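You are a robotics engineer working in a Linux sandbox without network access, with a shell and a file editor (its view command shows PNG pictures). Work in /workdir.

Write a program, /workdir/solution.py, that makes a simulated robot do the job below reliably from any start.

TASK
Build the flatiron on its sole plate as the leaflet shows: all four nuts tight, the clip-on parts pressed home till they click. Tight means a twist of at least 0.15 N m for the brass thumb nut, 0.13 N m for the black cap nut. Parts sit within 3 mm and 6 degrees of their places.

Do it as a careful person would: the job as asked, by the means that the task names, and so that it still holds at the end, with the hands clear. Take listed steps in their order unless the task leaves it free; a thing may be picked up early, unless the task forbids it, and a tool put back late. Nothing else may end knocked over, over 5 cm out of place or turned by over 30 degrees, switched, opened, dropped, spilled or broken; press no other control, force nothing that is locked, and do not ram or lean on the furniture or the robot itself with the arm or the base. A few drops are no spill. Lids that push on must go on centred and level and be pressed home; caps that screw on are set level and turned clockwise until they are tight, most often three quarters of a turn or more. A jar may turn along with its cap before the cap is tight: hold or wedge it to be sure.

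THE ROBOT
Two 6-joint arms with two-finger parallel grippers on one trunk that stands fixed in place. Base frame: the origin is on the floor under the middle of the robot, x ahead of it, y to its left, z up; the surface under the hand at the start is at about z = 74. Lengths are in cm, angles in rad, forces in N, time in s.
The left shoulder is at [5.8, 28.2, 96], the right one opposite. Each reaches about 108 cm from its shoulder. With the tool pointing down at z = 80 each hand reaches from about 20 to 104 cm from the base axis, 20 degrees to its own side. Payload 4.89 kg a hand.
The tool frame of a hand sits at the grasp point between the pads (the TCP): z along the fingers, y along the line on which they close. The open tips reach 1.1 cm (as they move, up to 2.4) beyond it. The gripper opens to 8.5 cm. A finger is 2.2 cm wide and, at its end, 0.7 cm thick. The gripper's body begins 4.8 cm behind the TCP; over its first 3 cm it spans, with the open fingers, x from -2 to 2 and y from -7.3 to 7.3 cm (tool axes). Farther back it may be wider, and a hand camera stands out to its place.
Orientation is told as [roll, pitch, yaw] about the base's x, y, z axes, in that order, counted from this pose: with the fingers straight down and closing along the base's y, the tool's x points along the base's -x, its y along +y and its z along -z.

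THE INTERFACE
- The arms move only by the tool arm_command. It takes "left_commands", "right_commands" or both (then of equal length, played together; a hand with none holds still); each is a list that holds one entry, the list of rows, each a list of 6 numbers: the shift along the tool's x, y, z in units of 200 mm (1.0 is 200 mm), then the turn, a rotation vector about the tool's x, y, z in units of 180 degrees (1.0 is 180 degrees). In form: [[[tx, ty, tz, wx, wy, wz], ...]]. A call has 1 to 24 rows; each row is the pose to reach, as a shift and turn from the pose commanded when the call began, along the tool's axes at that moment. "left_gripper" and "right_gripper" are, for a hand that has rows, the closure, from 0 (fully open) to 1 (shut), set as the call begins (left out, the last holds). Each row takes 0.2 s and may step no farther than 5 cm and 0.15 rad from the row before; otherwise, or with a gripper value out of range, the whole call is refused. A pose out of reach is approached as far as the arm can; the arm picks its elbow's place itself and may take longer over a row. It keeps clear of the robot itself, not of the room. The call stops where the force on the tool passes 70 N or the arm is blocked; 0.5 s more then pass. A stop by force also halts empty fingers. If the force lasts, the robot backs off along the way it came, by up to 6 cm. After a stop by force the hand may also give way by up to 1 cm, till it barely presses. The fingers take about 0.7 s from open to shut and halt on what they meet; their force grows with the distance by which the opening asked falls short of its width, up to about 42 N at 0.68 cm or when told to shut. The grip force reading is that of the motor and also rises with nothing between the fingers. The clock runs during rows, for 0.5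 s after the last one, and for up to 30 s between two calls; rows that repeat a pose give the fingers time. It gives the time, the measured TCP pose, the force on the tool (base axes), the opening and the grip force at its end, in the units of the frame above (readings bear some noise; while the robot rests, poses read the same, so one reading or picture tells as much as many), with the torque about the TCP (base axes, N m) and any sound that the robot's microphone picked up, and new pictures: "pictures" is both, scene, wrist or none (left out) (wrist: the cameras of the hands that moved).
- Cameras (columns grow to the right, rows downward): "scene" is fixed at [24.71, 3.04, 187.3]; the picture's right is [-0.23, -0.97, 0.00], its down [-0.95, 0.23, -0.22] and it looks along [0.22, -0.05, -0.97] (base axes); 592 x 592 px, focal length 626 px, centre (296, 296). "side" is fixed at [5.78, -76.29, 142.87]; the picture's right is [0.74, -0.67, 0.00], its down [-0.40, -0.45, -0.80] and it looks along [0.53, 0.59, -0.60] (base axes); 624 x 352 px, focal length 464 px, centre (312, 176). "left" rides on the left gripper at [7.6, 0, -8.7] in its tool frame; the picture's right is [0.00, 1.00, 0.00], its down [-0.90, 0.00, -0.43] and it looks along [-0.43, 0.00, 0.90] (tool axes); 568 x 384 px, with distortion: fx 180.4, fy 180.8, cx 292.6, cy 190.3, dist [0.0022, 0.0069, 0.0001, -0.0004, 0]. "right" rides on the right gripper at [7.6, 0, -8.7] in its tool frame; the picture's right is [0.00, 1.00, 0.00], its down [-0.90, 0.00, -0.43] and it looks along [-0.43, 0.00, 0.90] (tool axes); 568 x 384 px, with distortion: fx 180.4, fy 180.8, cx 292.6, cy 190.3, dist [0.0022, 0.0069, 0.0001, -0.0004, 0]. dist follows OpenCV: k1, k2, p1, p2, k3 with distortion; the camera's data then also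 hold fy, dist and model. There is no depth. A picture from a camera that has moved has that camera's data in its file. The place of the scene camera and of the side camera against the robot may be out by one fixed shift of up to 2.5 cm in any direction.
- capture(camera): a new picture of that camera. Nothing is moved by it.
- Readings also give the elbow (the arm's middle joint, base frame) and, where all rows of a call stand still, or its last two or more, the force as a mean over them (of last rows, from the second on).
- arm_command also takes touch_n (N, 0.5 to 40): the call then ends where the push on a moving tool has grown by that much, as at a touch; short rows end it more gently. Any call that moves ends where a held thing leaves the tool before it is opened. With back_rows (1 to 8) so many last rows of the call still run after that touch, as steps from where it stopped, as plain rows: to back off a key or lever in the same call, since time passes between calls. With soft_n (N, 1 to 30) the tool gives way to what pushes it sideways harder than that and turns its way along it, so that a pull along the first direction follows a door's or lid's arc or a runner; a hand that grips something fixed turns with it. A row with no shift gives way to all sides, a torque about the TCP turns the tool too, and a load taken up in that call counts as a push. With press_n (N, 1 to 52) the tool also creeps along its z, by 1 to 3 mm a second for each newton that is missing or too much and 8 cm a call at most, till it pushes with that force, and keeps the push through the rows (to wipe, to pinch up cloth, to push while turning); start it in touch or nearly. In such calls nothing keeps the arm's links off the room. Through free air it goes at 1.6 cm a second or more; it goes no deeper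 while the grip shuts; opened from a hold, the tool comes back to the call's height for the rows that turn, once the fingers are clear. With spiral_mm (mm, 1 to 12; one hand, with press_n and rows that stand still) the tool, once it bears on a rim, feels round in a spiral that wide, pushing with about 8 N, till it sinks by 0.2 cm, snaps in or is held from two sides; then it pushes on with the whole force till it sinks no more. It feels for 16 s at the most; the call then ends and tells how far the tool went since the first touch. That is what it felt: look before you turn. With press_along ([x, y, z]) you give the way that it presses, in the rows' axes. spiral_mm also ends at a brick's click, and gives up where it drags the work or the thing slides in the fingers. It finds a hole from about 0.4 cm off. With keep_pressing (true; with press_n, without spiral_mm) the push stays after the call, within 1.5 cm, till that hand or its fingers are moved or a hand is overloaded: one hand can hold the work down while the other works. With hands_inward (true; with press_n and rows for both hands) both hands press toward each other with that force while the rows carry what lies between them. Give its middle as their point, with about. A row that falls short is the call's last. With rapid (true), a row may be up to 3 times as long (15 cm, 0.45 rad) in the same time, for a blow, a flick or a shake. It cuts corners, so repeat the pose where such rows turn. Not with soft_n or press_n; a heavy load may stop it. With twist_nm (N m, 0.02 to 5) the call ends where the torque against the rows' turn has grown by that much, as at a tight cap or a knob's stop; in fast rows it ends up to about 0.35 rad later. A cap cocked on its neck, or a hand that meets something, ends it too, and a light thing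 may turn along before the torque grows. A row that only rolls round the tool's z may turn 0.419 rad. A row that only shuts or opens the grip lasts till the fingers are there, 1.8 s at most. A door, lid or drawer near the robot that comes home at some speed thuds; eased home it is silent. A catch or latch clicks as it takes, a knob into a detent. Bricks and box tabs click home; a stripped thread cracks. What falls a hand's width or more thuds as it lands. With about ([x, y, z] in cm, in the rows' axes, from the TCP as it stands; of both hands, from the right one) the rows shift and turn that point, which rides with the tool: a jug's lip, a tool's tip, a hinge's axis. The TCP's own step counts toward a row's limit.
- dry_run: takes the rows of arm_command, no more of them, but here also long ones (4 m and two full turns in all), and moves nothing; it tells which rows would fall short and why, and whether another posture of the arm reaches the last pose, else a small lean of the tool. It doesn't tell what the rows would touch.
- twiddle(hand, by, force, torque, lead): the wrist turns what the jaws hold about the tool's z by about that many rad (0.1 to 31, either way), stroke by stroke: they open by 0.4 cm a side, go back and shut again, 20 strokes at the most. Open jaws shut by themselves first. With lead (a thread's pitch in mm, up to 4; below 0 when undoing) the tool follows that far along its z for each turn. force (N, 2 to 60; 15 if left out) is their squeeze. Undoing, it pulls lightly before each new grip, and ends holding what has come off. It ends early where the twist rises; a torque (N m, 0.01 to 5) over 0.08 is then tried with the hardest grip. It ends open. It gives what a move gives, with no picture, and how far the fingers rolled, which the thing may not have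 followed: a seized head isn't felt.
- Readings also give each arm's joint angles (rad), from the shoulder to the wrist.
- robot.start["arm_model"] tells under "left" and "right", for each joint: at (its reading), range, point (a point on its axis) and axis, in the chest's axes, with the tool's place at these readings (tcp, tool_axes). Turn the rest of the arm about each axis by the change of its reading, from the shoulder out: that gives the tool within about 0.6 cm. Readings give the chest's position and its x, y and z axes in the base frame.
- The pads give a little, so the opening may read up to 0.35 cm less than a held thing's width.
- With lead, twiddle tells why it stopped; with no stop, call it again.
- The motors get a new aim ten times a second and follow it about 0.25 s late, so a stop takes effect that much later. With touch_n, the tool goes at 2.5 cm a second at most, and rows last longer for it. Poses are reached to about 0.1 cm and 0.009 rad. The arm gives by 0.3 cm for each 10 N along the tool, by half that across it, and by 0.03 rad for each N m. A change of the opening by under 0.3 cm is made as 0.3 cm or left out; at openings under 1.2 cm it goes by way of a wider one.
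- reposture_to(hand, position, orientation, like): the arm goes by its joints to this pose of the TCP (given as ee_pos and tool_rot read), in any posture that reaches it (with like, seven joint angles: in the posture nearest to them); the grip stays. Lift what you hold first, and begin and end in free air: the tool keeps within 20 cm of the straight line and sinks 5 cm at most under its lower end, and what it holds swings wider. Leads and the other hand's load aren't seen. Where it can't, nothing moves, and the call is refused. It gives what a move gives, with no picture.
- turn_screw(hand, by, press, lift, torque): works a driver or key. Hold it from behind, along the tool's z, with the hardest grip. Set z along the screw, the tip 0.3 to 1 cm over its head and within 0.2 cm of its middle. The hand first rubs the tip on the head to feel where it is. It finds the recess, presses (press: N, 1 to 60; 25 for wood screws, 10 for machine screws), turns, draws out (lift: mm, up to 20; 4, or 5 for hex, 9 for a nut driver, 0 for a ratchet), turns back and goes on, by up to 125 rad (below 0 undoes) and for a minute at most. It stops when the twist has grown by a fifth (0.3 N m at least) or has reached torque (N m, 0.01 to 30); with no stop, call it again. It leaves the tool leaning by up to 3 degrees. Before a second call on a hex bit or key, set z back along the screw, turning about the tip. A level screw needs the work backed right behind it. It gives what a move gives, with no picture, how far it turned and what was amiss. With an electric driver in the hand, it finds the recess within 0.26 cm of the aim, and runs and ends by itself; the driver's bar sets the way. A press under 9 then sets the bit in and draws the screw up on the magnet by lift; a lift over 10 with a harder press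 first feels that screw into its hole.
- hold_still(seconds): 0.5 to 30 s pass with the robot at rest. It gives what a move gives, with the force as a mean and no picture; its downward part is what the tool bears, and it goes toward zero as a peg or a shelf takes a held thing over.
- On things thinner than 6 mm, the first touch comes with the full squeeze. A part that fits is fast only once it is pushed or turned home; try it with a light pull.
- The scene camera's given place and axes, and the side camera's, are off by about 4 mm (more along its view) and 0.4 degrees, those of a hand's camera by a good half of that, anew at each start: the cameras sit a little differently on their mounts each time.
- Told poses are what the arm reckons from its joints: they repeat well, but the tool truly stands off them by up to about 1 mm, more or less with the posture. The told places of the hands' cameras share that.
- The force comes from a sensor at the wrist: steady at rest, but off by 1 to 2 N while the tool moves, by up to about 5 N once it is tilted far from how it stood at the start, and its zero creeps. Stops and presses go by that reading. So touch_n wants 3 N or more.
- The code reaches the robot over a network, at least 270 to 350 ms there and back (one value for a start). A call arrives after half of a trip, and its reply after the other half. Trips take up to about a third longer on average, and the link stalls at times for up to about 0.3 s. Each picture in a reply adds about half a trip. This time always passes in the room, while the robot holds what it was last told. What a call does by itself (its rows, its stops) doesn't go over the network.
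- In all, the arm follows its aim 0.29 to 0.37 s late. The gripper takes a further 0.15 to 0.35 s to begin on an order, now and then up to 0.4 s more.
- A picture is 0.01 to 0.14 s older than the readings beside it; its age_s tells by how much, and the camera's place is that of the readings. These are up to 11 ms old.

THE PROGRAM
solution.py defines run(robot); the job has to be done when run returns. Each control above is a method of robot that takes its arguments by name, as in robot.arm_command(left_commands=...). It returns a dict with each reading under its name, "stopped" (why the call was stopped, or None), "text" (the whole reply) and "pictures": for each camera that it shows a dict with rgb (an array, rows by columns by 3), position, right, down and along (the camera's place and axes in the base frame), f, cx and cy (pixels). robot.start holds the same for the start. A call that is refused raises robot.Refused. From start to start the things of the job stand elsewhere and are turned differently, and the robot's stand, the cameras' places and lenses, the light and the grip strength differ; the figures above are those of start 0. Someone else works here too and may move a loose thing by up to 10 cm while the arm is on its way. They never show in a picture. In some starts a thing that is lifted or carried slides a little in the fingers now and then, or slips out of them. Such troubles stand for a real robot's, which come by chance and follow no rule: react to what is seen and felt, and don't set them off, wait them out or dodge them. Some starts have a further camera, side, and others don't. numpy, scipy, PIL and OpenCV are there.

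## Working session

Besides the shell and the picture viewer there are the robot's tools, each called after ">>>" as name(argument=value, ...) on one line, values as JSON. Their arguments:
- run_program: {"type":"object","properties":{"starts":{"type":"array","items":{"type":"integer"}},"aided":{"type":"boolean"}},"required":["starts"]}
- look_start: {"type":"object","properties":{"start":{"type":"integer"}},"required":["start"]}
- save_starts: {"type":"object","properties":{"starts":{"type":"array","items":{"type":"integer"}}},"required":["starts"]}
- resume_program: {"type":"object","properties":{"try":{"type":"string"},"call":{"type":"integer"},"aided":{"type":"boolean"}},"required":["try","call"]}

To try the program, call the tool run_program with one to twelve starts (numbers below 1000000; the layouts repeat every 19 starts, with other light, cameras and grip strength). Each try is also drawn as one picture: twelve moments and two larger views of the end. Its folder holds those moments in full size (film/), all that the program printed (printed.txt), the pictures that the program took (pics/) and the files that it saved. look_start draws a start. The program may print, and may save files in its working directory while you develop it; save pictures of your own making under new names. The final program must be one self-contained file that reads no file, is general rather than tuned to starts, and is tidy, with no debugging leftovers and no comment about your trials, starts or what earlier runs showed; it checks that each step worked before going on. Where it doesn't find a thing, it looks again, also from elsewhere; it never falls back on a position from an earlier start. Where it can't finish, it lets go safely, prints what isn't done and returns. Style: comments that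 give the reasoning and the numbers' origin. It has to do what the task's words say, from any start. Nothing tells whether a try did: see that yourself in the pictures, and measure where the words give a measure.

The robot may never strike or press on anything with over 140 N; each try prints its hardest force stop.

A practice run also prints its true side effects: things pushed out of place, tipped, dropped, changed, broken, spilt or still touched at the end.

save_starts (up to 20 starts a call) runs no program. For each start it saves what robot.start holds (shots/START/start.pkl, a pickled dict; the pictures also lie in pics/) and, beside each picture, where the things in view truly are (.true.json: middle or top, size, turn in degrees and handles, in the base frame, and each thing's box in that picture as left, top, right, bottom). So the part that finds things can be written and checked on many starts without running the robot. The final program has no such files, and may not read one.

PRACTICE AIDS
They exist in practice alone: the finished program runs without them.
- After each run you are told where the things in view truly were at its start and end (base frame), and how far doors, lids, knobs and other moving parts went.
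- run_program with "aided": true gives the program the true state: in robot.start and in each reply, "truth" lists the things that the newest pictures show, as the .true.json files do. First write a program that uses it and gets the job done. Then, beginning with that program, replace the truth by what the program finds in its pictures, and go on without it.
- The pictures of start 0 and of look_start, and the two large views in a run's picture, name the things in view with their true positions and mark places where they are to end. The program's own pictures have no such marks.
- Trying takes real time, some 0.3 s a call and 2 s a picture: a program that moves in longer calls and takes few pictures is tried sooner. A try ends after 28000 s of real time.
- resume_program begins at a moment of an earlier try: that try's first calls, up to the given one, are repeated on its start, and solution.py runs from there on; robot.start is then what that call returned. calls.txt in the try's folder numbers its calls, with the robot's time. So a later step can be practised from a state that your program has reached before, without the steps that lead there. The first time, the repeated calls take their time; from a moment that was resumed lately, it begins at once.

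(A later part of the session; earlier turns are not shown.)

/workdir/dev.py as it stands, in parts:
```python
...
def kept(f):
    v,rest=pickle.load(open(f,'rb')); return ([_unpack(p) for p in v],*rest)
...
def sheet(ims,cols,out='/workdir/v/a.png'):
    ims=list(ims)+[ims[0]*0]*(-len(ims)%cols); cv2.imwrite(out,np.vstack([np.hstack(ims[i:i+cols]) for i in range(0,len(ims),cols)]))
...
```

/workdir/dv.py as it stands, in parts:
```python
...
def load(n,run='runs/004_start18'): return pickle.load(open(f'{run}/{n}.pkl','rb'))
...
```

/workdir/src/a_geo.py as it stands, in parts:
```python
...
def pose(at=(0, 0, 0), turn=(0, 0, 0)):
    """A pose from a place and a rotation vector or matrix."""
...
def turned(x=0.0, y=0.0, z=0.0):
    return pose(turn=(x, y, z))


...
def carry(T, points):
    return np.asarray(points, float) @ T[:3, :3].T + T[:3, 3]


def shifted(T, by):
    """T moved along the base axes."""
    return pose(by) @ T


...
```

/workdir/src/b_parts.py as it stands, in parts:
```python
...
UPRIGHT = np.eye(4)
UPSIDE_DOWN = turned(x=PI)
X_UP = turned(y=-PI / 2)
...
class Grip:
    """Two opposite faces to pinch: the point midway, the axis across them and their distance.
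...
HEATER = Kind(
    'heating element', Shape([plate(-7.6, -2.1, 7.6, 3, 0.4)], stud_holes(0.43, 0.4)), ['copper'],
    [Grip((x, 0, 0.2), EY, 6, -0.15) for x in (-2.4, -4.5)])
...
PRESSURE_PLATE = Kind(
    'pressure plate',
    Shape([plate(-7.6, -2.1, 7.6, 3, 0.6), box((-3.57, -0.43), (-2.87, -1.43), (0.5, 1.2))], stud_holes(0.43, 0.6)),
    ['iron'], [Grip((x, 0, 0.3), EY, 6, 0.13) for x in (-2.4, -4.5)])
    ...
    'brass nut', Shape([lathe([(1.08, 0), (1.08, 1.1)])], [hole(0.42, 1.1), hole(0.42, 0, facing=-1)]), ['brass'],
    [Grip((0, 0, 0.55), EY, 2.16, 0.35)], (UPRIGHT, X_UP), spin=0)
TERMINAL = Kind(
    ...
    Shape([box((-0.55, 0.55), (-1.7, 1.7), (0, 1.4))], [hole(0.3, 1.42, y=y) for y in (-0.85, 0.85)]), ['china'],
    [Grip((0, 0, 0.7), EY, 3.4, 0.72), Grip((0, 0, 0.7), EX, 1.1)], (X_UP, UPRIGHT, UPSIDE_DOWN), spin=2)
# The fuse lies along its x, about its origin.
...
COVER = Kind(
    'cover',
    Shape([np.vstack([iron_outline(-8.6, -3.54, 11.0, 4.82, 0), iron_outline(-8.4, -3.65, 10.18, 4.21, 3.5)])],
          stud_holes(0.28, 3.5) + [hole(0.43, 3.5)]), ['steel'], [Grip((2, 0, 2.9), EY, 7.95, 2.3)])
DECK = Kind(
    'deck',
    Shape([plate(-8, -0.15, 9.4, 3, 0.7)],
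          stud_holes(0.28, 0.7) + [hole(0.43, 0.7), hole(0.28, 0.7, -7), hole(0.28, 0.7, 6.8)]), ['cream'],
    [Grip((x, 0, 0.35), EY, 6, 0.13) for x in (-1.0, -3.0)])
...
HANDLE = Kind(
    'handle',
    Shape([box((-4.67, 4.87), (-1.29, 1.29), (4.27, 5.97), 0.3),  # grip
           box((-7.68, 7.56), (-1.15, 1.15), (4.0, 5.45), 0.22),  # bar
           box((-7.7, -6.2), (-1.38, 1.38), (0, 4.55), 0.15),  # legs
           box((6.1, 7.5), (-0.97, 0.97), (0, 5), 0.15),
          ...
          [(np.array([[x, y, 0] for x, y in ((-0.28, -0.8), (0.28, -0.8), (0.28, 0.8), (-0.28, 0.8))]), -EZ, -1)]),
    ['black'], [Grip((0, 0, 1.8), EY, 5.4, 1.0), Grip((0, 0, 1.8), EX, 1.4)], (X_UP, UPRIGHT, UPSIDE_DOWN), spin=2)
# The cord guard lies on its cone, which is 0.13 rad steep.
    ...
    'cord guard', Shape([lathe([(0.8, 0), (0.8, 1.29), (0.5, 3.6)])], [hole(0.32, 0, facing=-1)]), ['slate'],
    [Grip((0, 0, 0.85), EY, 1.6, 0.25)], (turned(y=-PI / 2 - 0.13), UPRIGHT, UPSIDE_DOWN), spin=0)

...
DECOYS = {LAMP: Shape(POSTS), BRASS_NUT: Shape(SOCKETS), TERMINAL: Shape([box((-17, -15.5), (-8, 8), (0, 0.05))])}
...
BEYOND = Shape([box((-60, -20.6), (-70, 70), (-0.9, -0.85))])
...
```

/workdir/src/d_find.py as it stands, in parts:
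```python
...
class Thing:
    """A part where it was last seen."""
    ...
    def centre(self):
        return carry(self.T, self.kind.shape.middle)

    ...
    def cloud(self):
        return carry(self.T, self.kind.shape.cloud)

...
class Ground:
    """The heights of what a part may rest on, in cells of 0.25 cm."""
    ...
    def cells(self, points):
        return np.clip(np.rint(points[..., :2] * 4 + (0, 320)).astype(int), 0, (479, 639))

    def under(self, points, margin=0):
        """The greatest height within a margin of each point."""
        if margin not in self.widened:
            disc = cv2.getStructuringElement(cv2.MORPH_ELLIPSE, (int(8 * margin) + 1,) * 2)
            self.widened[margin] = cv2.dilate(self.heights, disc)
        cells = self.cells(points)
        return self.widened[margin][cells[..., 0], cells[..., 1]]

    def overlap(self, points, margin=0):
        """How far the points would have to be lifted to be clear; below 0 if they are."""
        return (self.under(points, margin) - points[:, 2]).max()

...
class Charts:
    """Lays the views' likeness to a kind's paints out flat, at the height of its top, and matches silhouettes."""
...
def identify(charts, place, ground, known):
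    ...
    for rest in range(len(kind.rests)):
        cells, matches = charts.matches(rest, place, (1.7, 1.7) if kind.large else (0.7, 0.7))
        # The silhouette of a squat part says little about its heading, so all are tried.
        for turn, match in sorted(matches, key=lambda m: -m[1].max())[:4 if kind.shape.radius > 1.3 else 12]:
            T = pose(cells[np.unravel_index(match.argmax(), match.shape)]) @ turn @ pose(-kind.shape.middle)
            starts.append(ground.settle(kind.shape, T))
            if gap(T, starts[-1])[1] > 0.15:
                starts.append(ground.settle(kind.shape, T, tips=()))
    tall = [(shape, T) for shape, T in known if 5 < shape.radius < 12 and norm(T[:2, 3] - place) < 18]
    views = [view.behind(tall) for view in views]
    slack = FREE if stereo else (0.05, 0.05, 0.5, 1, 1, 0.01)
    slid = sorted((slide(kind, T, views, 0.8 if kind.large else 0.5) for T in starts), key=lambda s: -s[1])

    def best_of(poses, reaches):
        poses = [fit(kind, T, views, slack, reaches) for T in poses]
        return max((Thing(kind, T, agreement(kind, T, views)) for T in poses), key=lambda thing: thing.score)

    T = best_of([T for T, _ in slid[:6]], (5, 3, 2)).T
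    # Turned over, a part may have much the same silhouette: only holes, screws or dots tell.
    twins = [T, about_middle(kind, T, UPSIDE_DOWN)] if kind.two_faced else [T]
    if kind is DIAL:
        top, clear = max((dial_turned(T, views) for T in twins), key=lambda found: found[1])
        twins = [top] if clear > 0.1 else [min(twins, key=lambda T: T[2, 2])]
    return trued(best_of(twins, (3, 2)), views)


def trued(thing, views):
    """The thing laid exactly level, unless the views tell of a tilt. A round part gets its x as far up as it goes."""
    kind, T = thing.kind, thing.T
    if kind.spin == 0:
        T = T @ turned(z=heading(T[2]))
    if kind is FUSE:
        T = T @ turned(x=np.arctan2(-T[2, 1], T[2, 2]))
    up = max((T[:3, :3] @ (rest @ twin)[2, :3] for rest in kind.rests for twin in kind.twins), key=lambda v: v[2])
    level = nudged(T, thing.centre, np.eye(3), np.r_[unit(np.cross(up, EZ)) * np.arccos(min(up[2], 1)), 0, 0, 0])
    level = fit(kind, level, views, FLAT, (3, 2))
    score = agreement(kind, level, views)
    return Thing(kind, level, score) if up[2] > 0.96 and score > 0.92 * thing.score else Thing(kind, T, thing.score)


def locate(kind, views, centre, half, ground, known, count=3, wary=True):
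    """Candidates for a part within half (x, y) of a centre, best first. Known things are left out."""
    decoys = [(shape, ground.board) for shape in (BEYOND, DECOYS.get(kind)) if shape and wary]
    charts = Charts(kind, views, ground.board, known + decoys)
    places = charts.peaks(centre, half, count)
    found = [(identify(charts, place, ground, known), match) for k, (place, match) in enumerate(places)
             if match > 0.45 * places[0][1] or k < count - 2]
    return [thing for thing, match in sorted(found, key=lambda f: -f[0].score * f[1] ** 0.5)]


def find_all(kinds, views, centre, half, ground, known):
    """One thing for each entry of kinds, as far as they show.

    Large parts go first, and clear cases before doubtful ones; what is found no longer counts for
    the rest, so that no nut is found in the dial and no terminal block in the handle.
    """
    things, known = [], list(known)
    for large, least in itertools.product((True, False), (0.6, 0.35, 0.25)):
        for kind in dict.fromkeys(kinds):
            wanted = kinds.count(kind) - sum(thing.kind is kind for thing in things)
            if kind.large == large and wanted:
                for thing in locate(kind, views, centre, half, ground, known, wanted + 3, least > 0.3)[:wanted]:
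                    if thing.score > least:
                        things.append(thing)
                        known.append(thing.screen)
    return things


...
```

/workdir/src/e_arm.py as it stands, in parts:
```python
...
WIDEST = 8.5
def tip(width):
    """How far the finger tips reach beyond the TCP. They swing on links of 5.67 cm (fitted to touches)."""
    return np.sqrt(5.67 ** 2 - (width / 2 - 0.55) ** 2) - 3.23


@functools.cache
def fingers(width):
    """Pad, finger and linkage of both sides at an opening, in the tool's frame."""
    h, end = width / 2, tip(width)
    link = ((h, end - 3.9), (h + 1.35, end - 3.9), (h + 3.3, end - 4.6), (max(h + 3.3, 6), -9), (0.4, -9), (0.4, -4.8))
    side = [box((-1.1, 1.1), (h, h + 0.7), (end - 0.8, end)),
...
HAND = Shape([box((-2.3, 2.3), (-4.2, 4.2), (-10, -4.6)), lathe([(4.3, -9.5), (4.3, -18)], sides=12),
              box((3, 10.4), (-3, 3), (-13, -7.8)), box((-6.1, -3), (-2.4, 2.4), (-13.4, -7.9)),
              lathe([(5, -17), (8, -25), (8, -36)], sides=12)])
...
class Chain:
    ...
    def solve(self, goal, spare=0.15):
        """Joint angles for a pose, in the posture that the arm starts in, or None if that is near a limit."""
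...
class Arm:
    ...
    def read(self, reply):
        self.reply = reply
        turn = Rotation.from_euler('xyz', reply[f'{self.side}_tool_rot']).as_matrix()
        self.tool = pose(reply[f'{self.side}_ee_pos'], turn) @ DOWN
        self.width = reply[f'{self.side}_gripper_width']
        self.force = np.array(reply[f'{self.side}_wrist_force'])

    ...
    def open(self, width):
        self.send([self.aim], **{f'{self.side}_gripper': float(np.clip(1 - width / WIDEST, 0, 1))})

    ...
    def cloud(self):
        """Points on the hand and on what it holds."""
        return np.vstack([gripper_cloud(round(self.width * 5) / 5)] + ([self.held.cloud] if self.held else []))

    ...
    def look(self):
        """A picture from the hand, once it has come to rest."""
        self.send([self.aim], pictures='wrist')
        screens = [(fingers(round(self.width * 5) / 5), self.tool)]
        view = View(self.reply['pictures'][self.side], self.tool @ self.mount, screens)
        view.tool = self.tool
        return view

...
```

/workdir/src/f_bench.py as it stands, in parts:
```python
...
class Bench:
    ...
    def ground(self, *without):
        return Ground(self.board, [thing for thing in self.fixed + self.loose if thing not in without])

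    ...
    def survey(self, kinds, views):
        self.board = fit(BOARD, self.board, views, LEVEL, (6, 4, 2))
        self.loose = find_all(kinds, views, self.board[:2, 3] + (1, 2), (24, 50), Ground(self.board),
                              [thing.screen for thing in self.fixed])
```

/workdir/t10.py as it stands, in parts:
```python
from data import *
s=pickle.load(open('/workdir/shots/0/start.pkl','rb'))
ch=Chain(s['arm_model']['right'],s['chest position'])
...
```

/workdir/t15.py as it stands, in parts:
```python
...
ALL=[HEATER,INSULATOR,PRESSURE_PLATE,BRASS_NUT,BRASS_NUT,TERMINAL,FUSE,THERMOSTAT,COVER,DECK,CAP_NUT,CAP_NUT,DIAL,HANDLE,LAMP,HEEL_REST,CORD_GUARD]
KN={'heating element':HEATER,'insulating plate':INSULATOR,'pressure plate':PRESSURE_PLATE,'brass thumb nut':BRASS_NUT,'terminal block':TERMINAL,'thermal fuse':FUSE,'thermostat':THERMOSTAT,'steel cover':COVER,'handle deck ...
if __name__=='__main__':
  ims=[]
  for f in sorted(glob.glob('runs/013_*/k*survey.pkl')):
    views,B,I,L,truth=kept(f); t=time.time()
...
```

```bash
cd /workdir && cat > src/g_plan.py <<'E'


# ----------------------------------------------------------------------------
# Choosing how to hold a part and where to put it down
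# ----------------------------------------------------------------------------

class Grasp:
    """The tool's pose in a part's frame. The tips reach by depth beyond the middle of the grip."""

    def __init__(self, grip, approach, side, depth, offset=0.0):
        self.grip, self.width = grip, grip.width
        across = side * grip.across
        self.T = pose(grip.middle, np.c_[np.cross(across, approach), across, approach])
        self.T = self.T @ pose((offset, 0, depth - tip(grip.width)))


def fitting_grasps(kind):
    return [Grasp(grip, -EZ, side, grip.middle[2] - grip.tips)
            for grip in kind.grips if grip.tips is not None for side in (1, -1)]


class Station:
    """The hand on a part that has the pose T: how wide the fingers can open there, and what speaks against it."""

    def __init__(self, arm, ground, T, grasp, backs=(0,), raised=0.0):
        self.T, self.grasp, self.tool = T, grasp, T @ grasp.T
        self.cost = np.inf
        poses = [shifted(self.tool @ pose(-back * EZ), raised * EZ) for back in backs]
        # Play between pad and part, and margin round the hand, from ample to tight.
        for cost, (play, margin) in enumerate(((0.7, 0.5), (0.55, 0.25), (0.35, 0.25), (0.3, 0))):
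            self.opening = min(grasp.width + 2 * play, WIDEST)
            checks = [(poses[0], grasp.width)] + [(P, self.opening) for P in poses]
            if all(ground.overlap(carry(P, gripper_cloud(width)), margin) < -0.04 for P, width in checks):
                self.joints = arm.chain.solve(self.tool)
                if self.joints is not None and arm.chain.solve(shifted(self.tool, 10 * EZ)) is not None:
                    self.cost = cost + 0.2 * np.abs(self.joints - arm.chain.home)[4:].sum()
                return


def cheapest(options):
    best = min(options, key=lambda option: option.cost, default=None)
    return best if best and np.isfinite(best.cost) else None


def plan_pick(arm, ground, thing, grasp):
    """The hand comes in along its fingers, so that line has to be free as well."""
    twins = thing.kind.twins if thing.T[2, 2] ** 2 > 0.5 else [np.eye(4), turned(z=PI)][:2 - thing.kind.spin % 2]
    return cheapest(Station(arm, ground, thing.T @ twin, grasp, (0, 1.5, 3.5)) for twin in twins)


def plan_seat(arm, ground, kind, seat, grasp):
    """The fingers may end a little short: the part is let go 0.3 cm above its seat at the most."""
    return cheapest(Station(arm, ground, seat @ twin, grasp, raised=0.3) for twin in kind.twins)


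class Plan:
    def __init__(self, arm, pick, place, cost=0.0):
        self.arm, self.pick, self.place = arm, pick, place
        self.cost = cost + pick.cost + place.cost if pick and place else np.inf


def plan_fit(arm, ground, thing, seat):
    """Takes a part that stands more or less upright straight to its seat."""
    if thing.T[2, 2] < 0.75:
        return None
    kind = thing.kind
    return cheapest(Plan(arm, plan_pick(arm, ground, thing, grasp), plan_seat(arm, ground, kind, seat, grasp),
                         0.0 if kind is DIAL else 1.5 * kind.grips.index(grasp.grip))
                    for grasp in fitting_grasps(kind))


def turning_grasps(thing, rest):
    """Grasps with which a part can be taken as it lies and put down in another way, best first.

    The hand leans one way as it takes the part and the other way as it lets go. Each grasp comes with
    the part's pose above a floor at height 0. Where the fingers would meet the floor first, the part
    drops the last millimetres, or is let go leaning by less than half of what would topple it.
    """
    kind, up = thing.kind, rest[2, :3]
    found = []
    for grip in kind.grips:
        if abs(grip.across @ up) > 0.2:
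            continue
        corners = np.vstack([fingers(grip.width).corners, HAND.corners])
        aside = np.cross(grip.across, up)
        for way, lean, short in itertools.product((1, -1), np.arange(0, 1.15, 0.09), (0, 0.12, 0.24, 0.36)):
            approach = -np.cos(lean) * up - way * np.sin(lean) * aside
            if max((thing.T @ twin)[2, :3] @ -approach for twin in kind.twins) < 0.45 or short > lean:
                continue
            T = rest @ pose(turn=-way * short * grip.across)
            body = carry(T, kind.shape.corners - kind.shape.centroid)
            base = carry(rest, kind.shape.corners - kind.shape.centroid)
            foot = base[base[:, 2] < base[:, 2].min() + 0.05]
            if short > 0.5 * np.arctan2(np.abs(foot @ (rest[:3, :3] @ aside)).max(), -foot[0, 2]):
                continue
            T = shifted(T, -(body[:, 2].min() + carry(T, kind.shape.centroid)[2]) * EZ)
            for side, depth, offset in itertools.product((1, -1), (1.0, 0.7, 0.45, 0.25, 0.05), np.arange(-3, 4) * 0.25):
                grasp = Grasp(grip, approach, side, depth, offset)
                drop = max(0.0, 0.12 - carry(T @ grasp.T, corners)[:, 2].min())
                if drop < 0.35:
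                    cost = 6 * short + 8 * drop + 4 * max(0, 0.7 - depth) + 2 * offset ** 2 + 0.5 * lean - 0.3 * depth
                    found.append((cost + 0.2 * norm(grip.middle - kind.shape.centroid), grasp, shifted(T, drop * EZ)))
    return sorted(found, key=lambda option: option[0])


def plan_spot(arm, ground, thing, T, pick):
    """A clear spot on the board near the part, with room round it to take it up again."""
    shape = thing.kind.shape
    spots = carry(ground.board, np.mgrid[-13:14:2, -39:40:2, 0:1].reshape(3, -1).T)
    spots = spots[ground.under(spots, 3.0) < BOARD_TOP + 0.02]
    options = []
    for spot in sorted(spots, key=lambda spot: norm(spot - thing.centre) + 0.5 * norm(spot - ground.board[:3, 3])):
        for yaw in np.arange(8) * PI / 4:
            there = pose(spot, (0, 0, yaw)) @ shifted(T, -carry(T, shape.centroid) * (1, 1, 0))
            points = carry(there, shape.cloud)
            if ground.under(points, 1.5).max() < BOARD_TOP + 0.02 and ground.under(points).min() > BOARD_TOP - 0.02:
                place = Station(arm, ground, there, pick.grasp)
                if np.isfinite(place.cost):
                    place.cost += 0.15 * np.abs(place.joints - pick.joints).sum() + 0.02 * norm(spot - thing.centre)
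                    options.append(place)
        if len(options) > 30:
            break
    return cheapest(options)


def plan_turn(arm, ground, thing, rest):
    """Takes a part and puts it down on the board in the given way."""
    plans = []
    floor = ground.under(thing.cloud).min()
    for cost, grasp, T in turning_grasps(thing, rest):
        if plans and cost > min(plan[0] for plan in plans):
            break
        corners = np.vstack([fingers(grasp.width).corners, HAND.corners])
        if max(carry(thing.T @ twin @ grasp.T, corners)[:, 2].min() for twin in thing.kind.twins) > floor + 0.12:
            pick = plan_pick(arm, ground, thing, grasp)
            if pick:
                plans.append((cost + 0.6 * pick.cost, pick, T))
    for cost, pick, T in sorted(plans, key=lambda plan: plan[0])[:4]:
        place = plan_spot(arm, ground, thing, T, pick)
        if place:
            return Plan(arm, pick, place)
    return None
E
python - <<'E'
s=open('/workdir/src/e_arm.py').read()
s=s.replace('''@functools.cache
def gripper_cloud(width):
    cloud''','''@functools.cache
def gripper_cloud(width):
    if width != round(width, 1):
        return gripper_cloud(round(width, 1))
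    cloud''')
s=s.replace("gripper_cloud(round(self.width * 5) / 5)","gripper_cloud(self.width)").replace("fingers(round(self.width * 5) / 5)","fingers(round(self.width, 1))")
open('/workdir/src/e_arm.py','w').write(s)
E
cat > t18.py <<'E'
from t15 import *
class R: start=pickle.load(open('shots/0/start.pkl','rb'))
arms=Arm(R,'left'),Arm(R,'right')
if __name__=='__main__':
 for f in sorted(glob.glob('runs/013_*/k*survey.pkl')):
    c=f.replace('survey','things')
    if not os.path.exists(c):
        views,B,I,L,truth=kept(f); B=fit(BOARD,B,views,LEVEL,(6,4,2)); I=fit(SOLE,B@SOLE_ON_BOARD,views,LEVEL,(4,3,2))
        known=[(SOLE.shape,I),(STUDS.shape,I),(LEAFLET.shape,L)]
        pickle.dump((B,I,L,find_all(ALL,views,B[:2,3]+(1,2),(24,50),Ground(B),known)),open(c,'wb'))
    B,I,L,th=pickle.load(open(c,'rb')); print(f)
    left=list(th)
    for k in ALL:
        t=next(x for x in left if x.kind is k); left.remove(t)
        g=Ground(B,left+[Thing(SOLE,I),Thing(STUDS,I),Thing(LEAFLET,L)]); arm=arms[0] if t.centre[1]>B[1,3] else arms[1]
        t0=time.time(); p=plan_fit(arm,g,t,shifted(I,(0,0,1.4))); how='fit'
        if not p and t.T[2,2]<.75 and k is not HANDLE: p=plan_turn(arm,g,t,UPRIGHT); how='turn'
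        if not p and k is HANDLE: p=plan_turn(arm,g,t,max(k.rests,key=lambda r:r[2,:3]@t.T[2,:3])); how='aside'
        if not p: print('  NO PLAN',k.name,t.centre,round(np.degrees(np.arccos(t.T[2,2]))),round(time.time()-t0,1))
        elif how!='fit' or p.pick.cost>1:
            tl=lambda T: round(np.degrees(np.arcsin(T[2,0])))
            G=p.pick.grasp; m=carry(inv(G.T),G.grip.middle)
            print('  ',k.name,how,'cost %.1f %.1f'%(p.pick.cost,p.place.cost),'camup',tl(p.pick.tool),tl(p.place.tool),'short',round(np.degrees(np.arccos(min(1,p.place.T[2,2])))),'drop %.2f'%(carry(p.place.T,k.shape.corners)[:,2].min()-BOARD_TOP),'off %.2f depth %.2f'%(m[0],tip(G.width)-m[2]),round(time.time()-t0,1),'s')
E
python t18.py
```

```text
runs/013_start23/k0075_survey.pkl
   terminal block turn cost 0.6 0.9 camup 54 -28 short 14 drop 0.21 off -0.75 depth 0.05 0.6 s
   thermostat turn cost 1.2 0.7 camup 44 -26 short 21 drop -0.00 off -0.25 depth 0.25 0.5 s
   deck fit cost 1.3 0.4 camup 0 0 short 0 drop 2.10 off 0.00 depth 0.22 0.0 s
   handle aside cost 0.3 0.5 camup 1 0 short 90 drop -0.00 off 0.00 depth 1.00 0.7 s
   heel rest turn cost 0.4 1.0 camup -14 62 short 0 drop -0.00 off 0.25 depth 0.05 0.3 s
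   cord guard turn cost 0.7 0.8 camup 61 -29 short 7 drop 0.01 off -0.50 depth 0.05 0.2 s
runs/013_start24/k0089_survey.pkl
  NO PLAN terminal block [ 43.216 -24.91   75.044] 91 0.1
   thermostat turn cost 0.0 0.7 camup 59 -17 short 14 drop -0.00 off -0.50 depth 0.25 0.3 s
   dial fit cost 1.2 0.2 camup -28 0 short 0 drop 2.10 off 0.00 depth 0.35 0.0 s
   handle aside cost 0.3 0.5 camup 0 0 short 90 drop 0.00 off 0.00 depth 1.00 0.8 s
   heel rest turn cost 0.5 0.9 camup -33 57 short 0 drop -0.00 off 0.50 depth 0.05 0.2 s
   cord guard turn cost 0.4 0.9 camup 61 -29 short 7 drop 0.00 off -0.50 depth 0.05 0.2 s
runs/013_start27/k0089_survey.pkl
   pressure plate fit cost 3.2 0.2 camup 7 0 short 0 drop 2.10 off 0.00 depth 0.17 0.0 s
  NO PLAN terminal block [41.558 -4.639 74.427] 100 0.1
  NO PLAN thermostat [ 43.86  -23.769  75.115] 81 1.1
   deck fit cost 1.3 0.3 camup 0 0 short 0 drop 2.10 off 0.00 depth 0.22 0.0 s
  NO PLAN cap nut [77.383  3.49  75.3  ] 180 0.0
   handle aside cost 0.1 0.4 camup 0 0 short 90 drop -0.00 off 0.00 depth 1.00 0.8 s
   heel rest turn cost 0.5 0.8 camup 59 -31 short 0 drop -0.00 off -0.75 depth 0.25 0.9 s
  NO PLAN cord guard [69.535 15.425 75.625] 97 0.2
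runs/013_start30/k0075_survey.pkl
   brass nut turn cost 1.2 0.7 camup 58 -15 short 21 drop 0.00 off -0.75 depth 0.25 0.5 s
   terminal block turn cost 0.5 0.7 camup 59 -17 short 14 drop 0.10 off -0.75 depth 0.25 0.3 s
   thermostat turn cost 0.0 0.8 camup 33 -43 short 14 drop 0.04 off -0.00 depth 0.05 0.4 s
  NO PLAN cap nut [68.999  4.942 75.094] 31 0.1
   heel rest turn cost 0.4 0.7 camup 59 -31 short 0 drop 0.00 off -0.75 depth 0.25 0.2 s
  NO PLAN cord guard [69.079 20.162 75.161] 116 0.0
runs/013_start36/k0075_survey.pkl
   terminal block turn cost 0.3 0.7 camup 59 -17 short 14 drop 0.09 off -0.75 depth 0.25 0.3 s
   thermostat turn cost 0.1 0.7 camup -33 50 short 7 drop 0.02 off -0.25 depth 0.05 0.3 s
  NO PLAN cap nut [71.003 36.795 75.367] 173 0.0
  NO PLAN lamp [80.298  2.616 75.58 ] 12 0.1
   heel rest turn cost 0.6 0.7 camup 38 -45 short 7 drop -0.00 off -0.75 depth 0.25 0.5 s
   cord guard turn cost 0.1 0.8 camup 61 -29 short 7 drop -0.00 off -0.25 depth 0.05 0.2 s
```

```bash
cd /workdir && cat > t19.py <<'E'
from t18 import *
ims=[]
for run,k in ((24,TERMINAL),(27,TERMINAL),(27,THERMOSTAT),(27,CORD_GUARD),(30,CAP_NUT),(30,CORD_GUARD),(36,LAMP)):
    B,I,L,th=pickle.load(open(glob.glob(f'runs/013_start{run}/k*things.pkl')[0],'rb'))
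    t=min([x for x in th if x.kind is k],key=lambda x:x.T[2,2]); left=[x for x in th if ALL.index(x.kind)>ALL.index(k)]
    g=Ground(B,left+[Thing(SOLE,I),Thing(STUDS,I),Thing(LEAFLET,L)]); g2=Ground(B,left+[t,Thing(SOLE,I),Thing(STUDS,I),Thing(LEAFLET,L)]); c=g.cells(t.centre)
    im=cv2.applyColorMap(np.clip((g2.heights[c[0]-40:c[0]+40,c[1]-40:c[1]+40]-73.8)*60,0,255).astype(np.uint8),cv2.COLORMAP_TURBO)[::-1,::-1]
    ims.append(cv2.resize(im,(240,240),interpolation=cv2.INTER_NEAREST)); print(run,k.name,carry(inv(B),t.centre),t.T[:3,2],'lowest',t.cloud[:,2].min())
sheet(ims,4)
E
python t19.py
```

```text
24 terminal block [-17.742 -21.447   0.173] [-0.014  1.    -0.017] lowest 73.87080185140994
27 terminal block [-19.408   3.82   -0.443] [ 0.982 -0.092 -0.167] lowest 73.76436431976673
27 thermostat [-17.098 -15.309   0.246] [ 0.985 -0.044  0.164] lowest 73.93593424167096
27 cord guard [ 8.561 23.896  0.753] [-0.969  0.208 -0.13 ] lowest 74.89973274730414
30 cap nut [18.074  3.416  0.225] [0.512 0.065 0.857] lowest 73.94658109311145
30 cord guard [18.143 18.636  0.294] [ 0.899 -0.063 -0.434] lowest 73.9333117833429
36 lamp [14.27   6.146  0.711] [-0.182  0.089  0.979] lowest 74.78131728484242
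```

View /workdir/v/a.png

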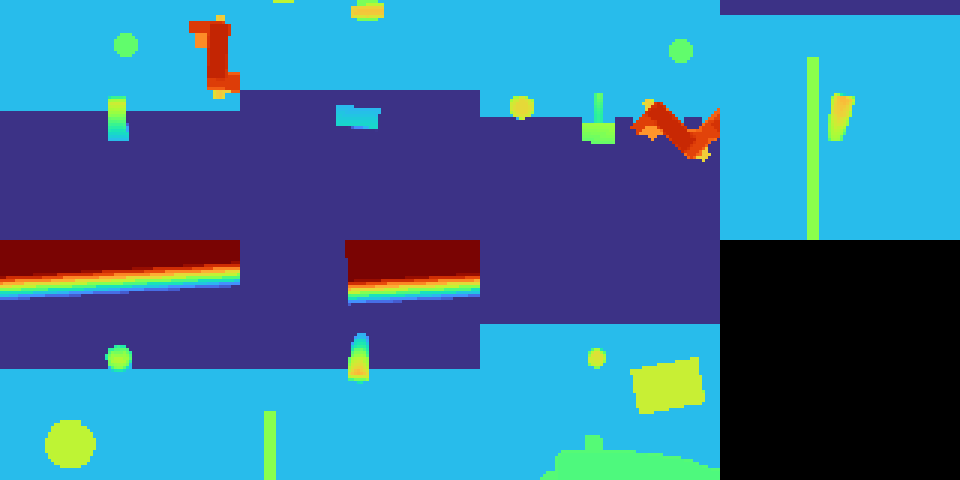

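```bash
cd /workdir && python - <<'E'
s=open('src/b_parts.py').read()
s=s.replace("[Grip((0, 0, 0.55), EY, 2.16, 0.35)], (UPRIGHT","[Grip((0, 0, 0.55), EY, 2.16, 0.35), Grip((0, 0, 0.55), EZ, 1.1)], (UPRIGHT")
s=s.replace("[Grip((0, 0, 0.7), EY, 3.4, 0.72), Grip((0, 0, 0.7), EX, 1.1)], (X_UP, UPRIGHT, UPSIDE_DOWN), spin=2)","[Grip((0, 0, 0.7), EY, 3.4, 0.72), Grip((0, 0, 0.7), EX, 1.1), Grip((0, 0, 0.7), EZ, 1.4)],\n    (X_UP, UPRIGHT, UPSIDE_DOWN), spin=2)")
s=s.replace("[Grip((0, 0, 1.8), EY, 5.4, 1.0), Grip((0, 0, 1.8), EX, 1.4)], (X_UP, UPRIGHT, UPSIDE_DOWN), spin=2)","[Grip((0, 0, 1.8), EY, 5.4, 1.0), Grip((0, 0, 1.8), EX, 1.4), Grip((0, 0, 1.8), EZ, 3.6)],\n    (X_UP, UPRIGHT, UPSIDE_DOWN), spin=2)")
s=s.replace("[Grip((0, 0, 0.85), EY, 1.6, 0.25)], (turned(y=-PI / 2 - 0.13), UPRIGHT, UPSIDE_DOWN), spin=0)","[Grip((0, 0, 0.85), EY, 1.6, 0.25), Grip((0, 0, 1.8), EZ, 3.6)],\n    (turned(y=-PI / 2 - 0.13), UPRIGHT, UPSIDE_DOWN), spin=0)")
open('src/b_parts.py','w').write(s)

s=open('src/d_find.py').read()
s=s.replace("    return trued(best_of(twins, (3, 2)), views)\n","    return trued(best_of(twins, (3, 2)), views, ground)\n")
s=s.replace("def trued(thing, views):","def trued(thing, views, ground):")
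s=s.replace('''    return Thing(kind, level, score) if up[2] > 0.96 and score > 0.92 * thing.score else Thing(kind, T, thing.score)
''','''    thing = Thing(kind, level, score) if up[2] > 0.96 and score > 0.92 * thing.score else Thing(kind, T, thing.score)
    thing.T = shifted(thing.T, max(0, ground.under(thing.cloud).min() - thing.cloud[:, 2].min()) * EZ)
    return thing
''')
s=s.replace("def find_all(kinds, views, centre, half, ground, known):","def find_all(kinds, views, centre, half, ground, known, mistakes=()):")
s=s.replace('''                for thing in locate(kind, views, centre, half, ground, known, wanted + 3, least > 0.3)[:wanted]:
''','''                wary = least > 0.3
                shunned = [(shape, ground.board) for shape in (BEYOND, DECOYS.get(kind)) if shape]
                shunned += [thing.screen for thing in mistakes if thing.kind is kind]
                for thing in locate(kind, views, centre, half, ground, known + shunned * wary, wanted + 3)[:wanted]:
''')
s=s.replace("def locate(kind, views, centre, half, ground, known, count=3, wary=True):","def locate(kind, views, centre, half, ground, known, count):")
s=s.replace('''    decoys = [(shape, ground.board) for shape in (BEYOND, DECOYS.get(kind)) if shape and wary]
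    charts = Charts(kind, views, ground.board, known + decoys)
''','''    charts = Charts(kind, views, ground.board, known)
''')
s=s.replace('''    tall = [(shape, T) for shape, T in known if 5 < shape.radius < 12 and norm(T[:2, 3] - place) < 18]
''','''    tall = [(shape, T) for shape, T in known
            if shape in (COVER.shape, HANDLE.shape, PRESSURE_PLATE.shape, DECK.shape, HEATER.shape)
            and norm(T[:2, 3] - place) < 18]
''')
s=s.replace('''    the rest, so that no nut is found in the dial and no terminal block in the handle.
''','''    the rest, so that no nut is found in the dial and no terminal block in the handle. Decoys, and
    places where a part was sought in vain, are left out until all else has failed.
''')
open('src/d_find.py','w').write(s)

s=open('src/g_plan.py').read()
s=s.replace('''            for side, depth, offset in itertools.product((1, -1), (1.0, 0.7, 0.45, 0.25, 0.05), np.arange(-3, 4) * 0.25):
''','''            for side, depth, offset in itertools.product((1, -1), DEPTHS, np.arange(-3, 4) * 0.25):
''')
s=s.replace('''def turning_grasps(thing, rest):''','''DEPTHS = (1.0, 0.7, 0.45, 0.25, 0.05, -0.15)


def turning_grasps(thing, rest):''')
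s=s.replace("cost = 6 * short + 8 * drop + 4 * max(0, 0.7 - depth) + 2 * offset ** 2 + 0.5 * lean - 0.3 * depth","cost = 6 * short + 8 * drop + 3 * (1 - depth) ** 2 + 3 * (depth < 0) + 2 * offset ** 2 + 0.5 * lean")
s+='''

def plan_clear(arm, ground, thing):
    """Takes a part to a clear spot, lying in the way that needs the least turning."""
    kind = thing.kind
    for rest in sorted(kind.rests, key=lambda rest: -max((thing.T @ twin)[2, :3] @ rest[2, :3] for twin in kind.twins)):
        plan = rest is not UPSIDE_DOWN and plan_turn(arm, ground, thing, rest)
        if plan:
            return plan
    return None
'''
open('src/g_plan.py','w').write(s)
s=open('t18.py').read()
s=s.replace("if not p and t.T[2,2]<.75 and k is not HANDLE:","if not p and k is not HANDLE:").replace("if not p and k is HANDLE: p=plan_turn(arm,g,t,max(k.rests,key=lambda r:r[2,:3]@t.T[2,:3])); how='aside'","if not p: p=plan_clear(arm,g,t); how='aside'")
open('t18.py','w').write(s)
E
rm runs/013*/k*things.pkl; python t18.py
```

```text
runs/013_start23/k0075_survey.pkl
   terminal block turn cost 0.6 0.9 camup 54 -28 short 14 drop 0.21 off -0.75 depth 0.05 0.6 s
   thermostat turn cost 1.2 0.7 camup 44 -26 short 21 drop -0.00 off -0.25 depth 0.25 0.5 s
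   deck fit cost 1.3 0.4 camup 0 0 short 0 drop 2.10 off 0.00 depth 0.22 0.0 s
   handle aside cost 0.3 0.5 camup 1 0 short 90 drop -0.00 off 0.00 depth 1.00 0.9 s
   heel rest turn cost 0.4 1.0 camup -14 62 short 0 drop -0.00 off 0.00 depth 0.70 0.4 s
   cord guard turn cost 0.7 0.8 camup 61 -29 short 7 drop 0.01 off -0.50 depth 0.05 0.3 s
runs/013_start24/k0089_survey.pkl
   terminal block turn cost 2.3 0.7 camup 40 -33 short 14 drop 0.18 off -0.75 depth -0.15 0.3 s
   thermostat turn cost 0.0 0.7 camup 59 -17 short 14 drop -0.00 off -0.50 depth 0.25 0.3 s
   handle aside cost 0.3 0.5 camup 0 0 short 90 drop 0.00 off 0.00 depth 1.00 0.9 s
   heel rest turn cost 0.3 0.8 camup 54 -36 short 0 drop -0.00 off -0.75 depth 0.45 0.2 s
   cord guard turn cost 0.4 0.9 camup 61 -29 short 7 drop 0.00 off -0.50 depth 0.05 0.2 s
runs/013_start27/k0089_survey.pkl
   pressure plate fit cost 3.2 0.2 camup 7 0 short 0 drop 2.10 off 0.00 depth 0.17 0.0 s
   terminal block turn cost 1.1 0.8 camup 58 -28 short 14 drop 0.09 off -0.50 depth 0.05 0.2 s
   thermostat aside cost 3.0 0.2 camup -9 0 short 90 drop -0.00 off -0.75 depth 0.45 4.3 s
   deck fit cost 1.3 0.3 camup 0 0 short 0 drop 2.10 off 0.00 depth 0.22 0.0 s
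   cap nut aside cost 0.5 0.8 camup 54 -29 short 97 drop 0.00 off -0.50 depth 0.05 2.6 s
   handle aside cost 0.1 0.4 camup 0 0 short 90 drop -0.00 off 0.00 depth 1.00 0.9 s
   heel rest turn cost 0.5 0.8 camup 59 -31 short 0 drop -0.00 off -0.75 depth 0.25 0.9 s
   cord guard aside cost 1.3 0.3 camup 0 0 short 97 drop 0.00 off -0.50 depth 0.25 2.1 s
runs/013_start30/k0075_survey.pkl
   brass nut turn cost 1.2 0.7 camup 58 -15 short 21 drop 0.00 off -0.75 depth 0.25 0.7 s
   terminal block turn cost 0.5 0.7 camup 59 -17 short 14 drop 0.10 off -0.75 depth 0.25 0.3 s
   thermostat turn cost 0.0 0.8 camup 33 -43 short 14 drop 0.04 off -0.00 depth 0.05 0.4 s
   cap nut turn cost 0.2 0.6 camup 7 -21 short 0 drop 0.00 off 0.25 depth 0.25 1.6 s
   heel rest turn cost 0.4 0.7 camup 59 -31 short 0 drop 0.00 off -0.75 depth 0.45 0.2 s
   cord guard aside cost 0.0 0.3 camup 18 0 short 97 drop -0.00 off 0.00 depth 0.45 0.7 s
runs/013_start36/k0075_survey.pkl
   terminal block turn cost 0.3 0.7 camup 59 -17 short 14 drop 0.09 off -0.75 depth 0.25 0.3 s
   thermostat turn cost 0.1 0.7 camup -33 50 short 7 drop 0.02 off -0.25 depth 0.05 0.3 s
   cap nut aside cost 0.3 0.8 camup 57 -26 short 90 drop 0.02 off -0.25 depth 0.25 0.3 s
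   lamp fit cost 1.0 0.0 camup -12 0 short 0 drop 2.10 off 0.00 depth 0.38 0.1 s
   heel rest turn cost 0.6 0.8 camup 38 -45 short 7 drop -0.00 off -0.75 depth 0.45 0.5 s
   cord guard turn cost 0.1 0.8 camup 61 -29 short 7 drop -0.00 off -0.25 depth 0.05 0.2 s
```

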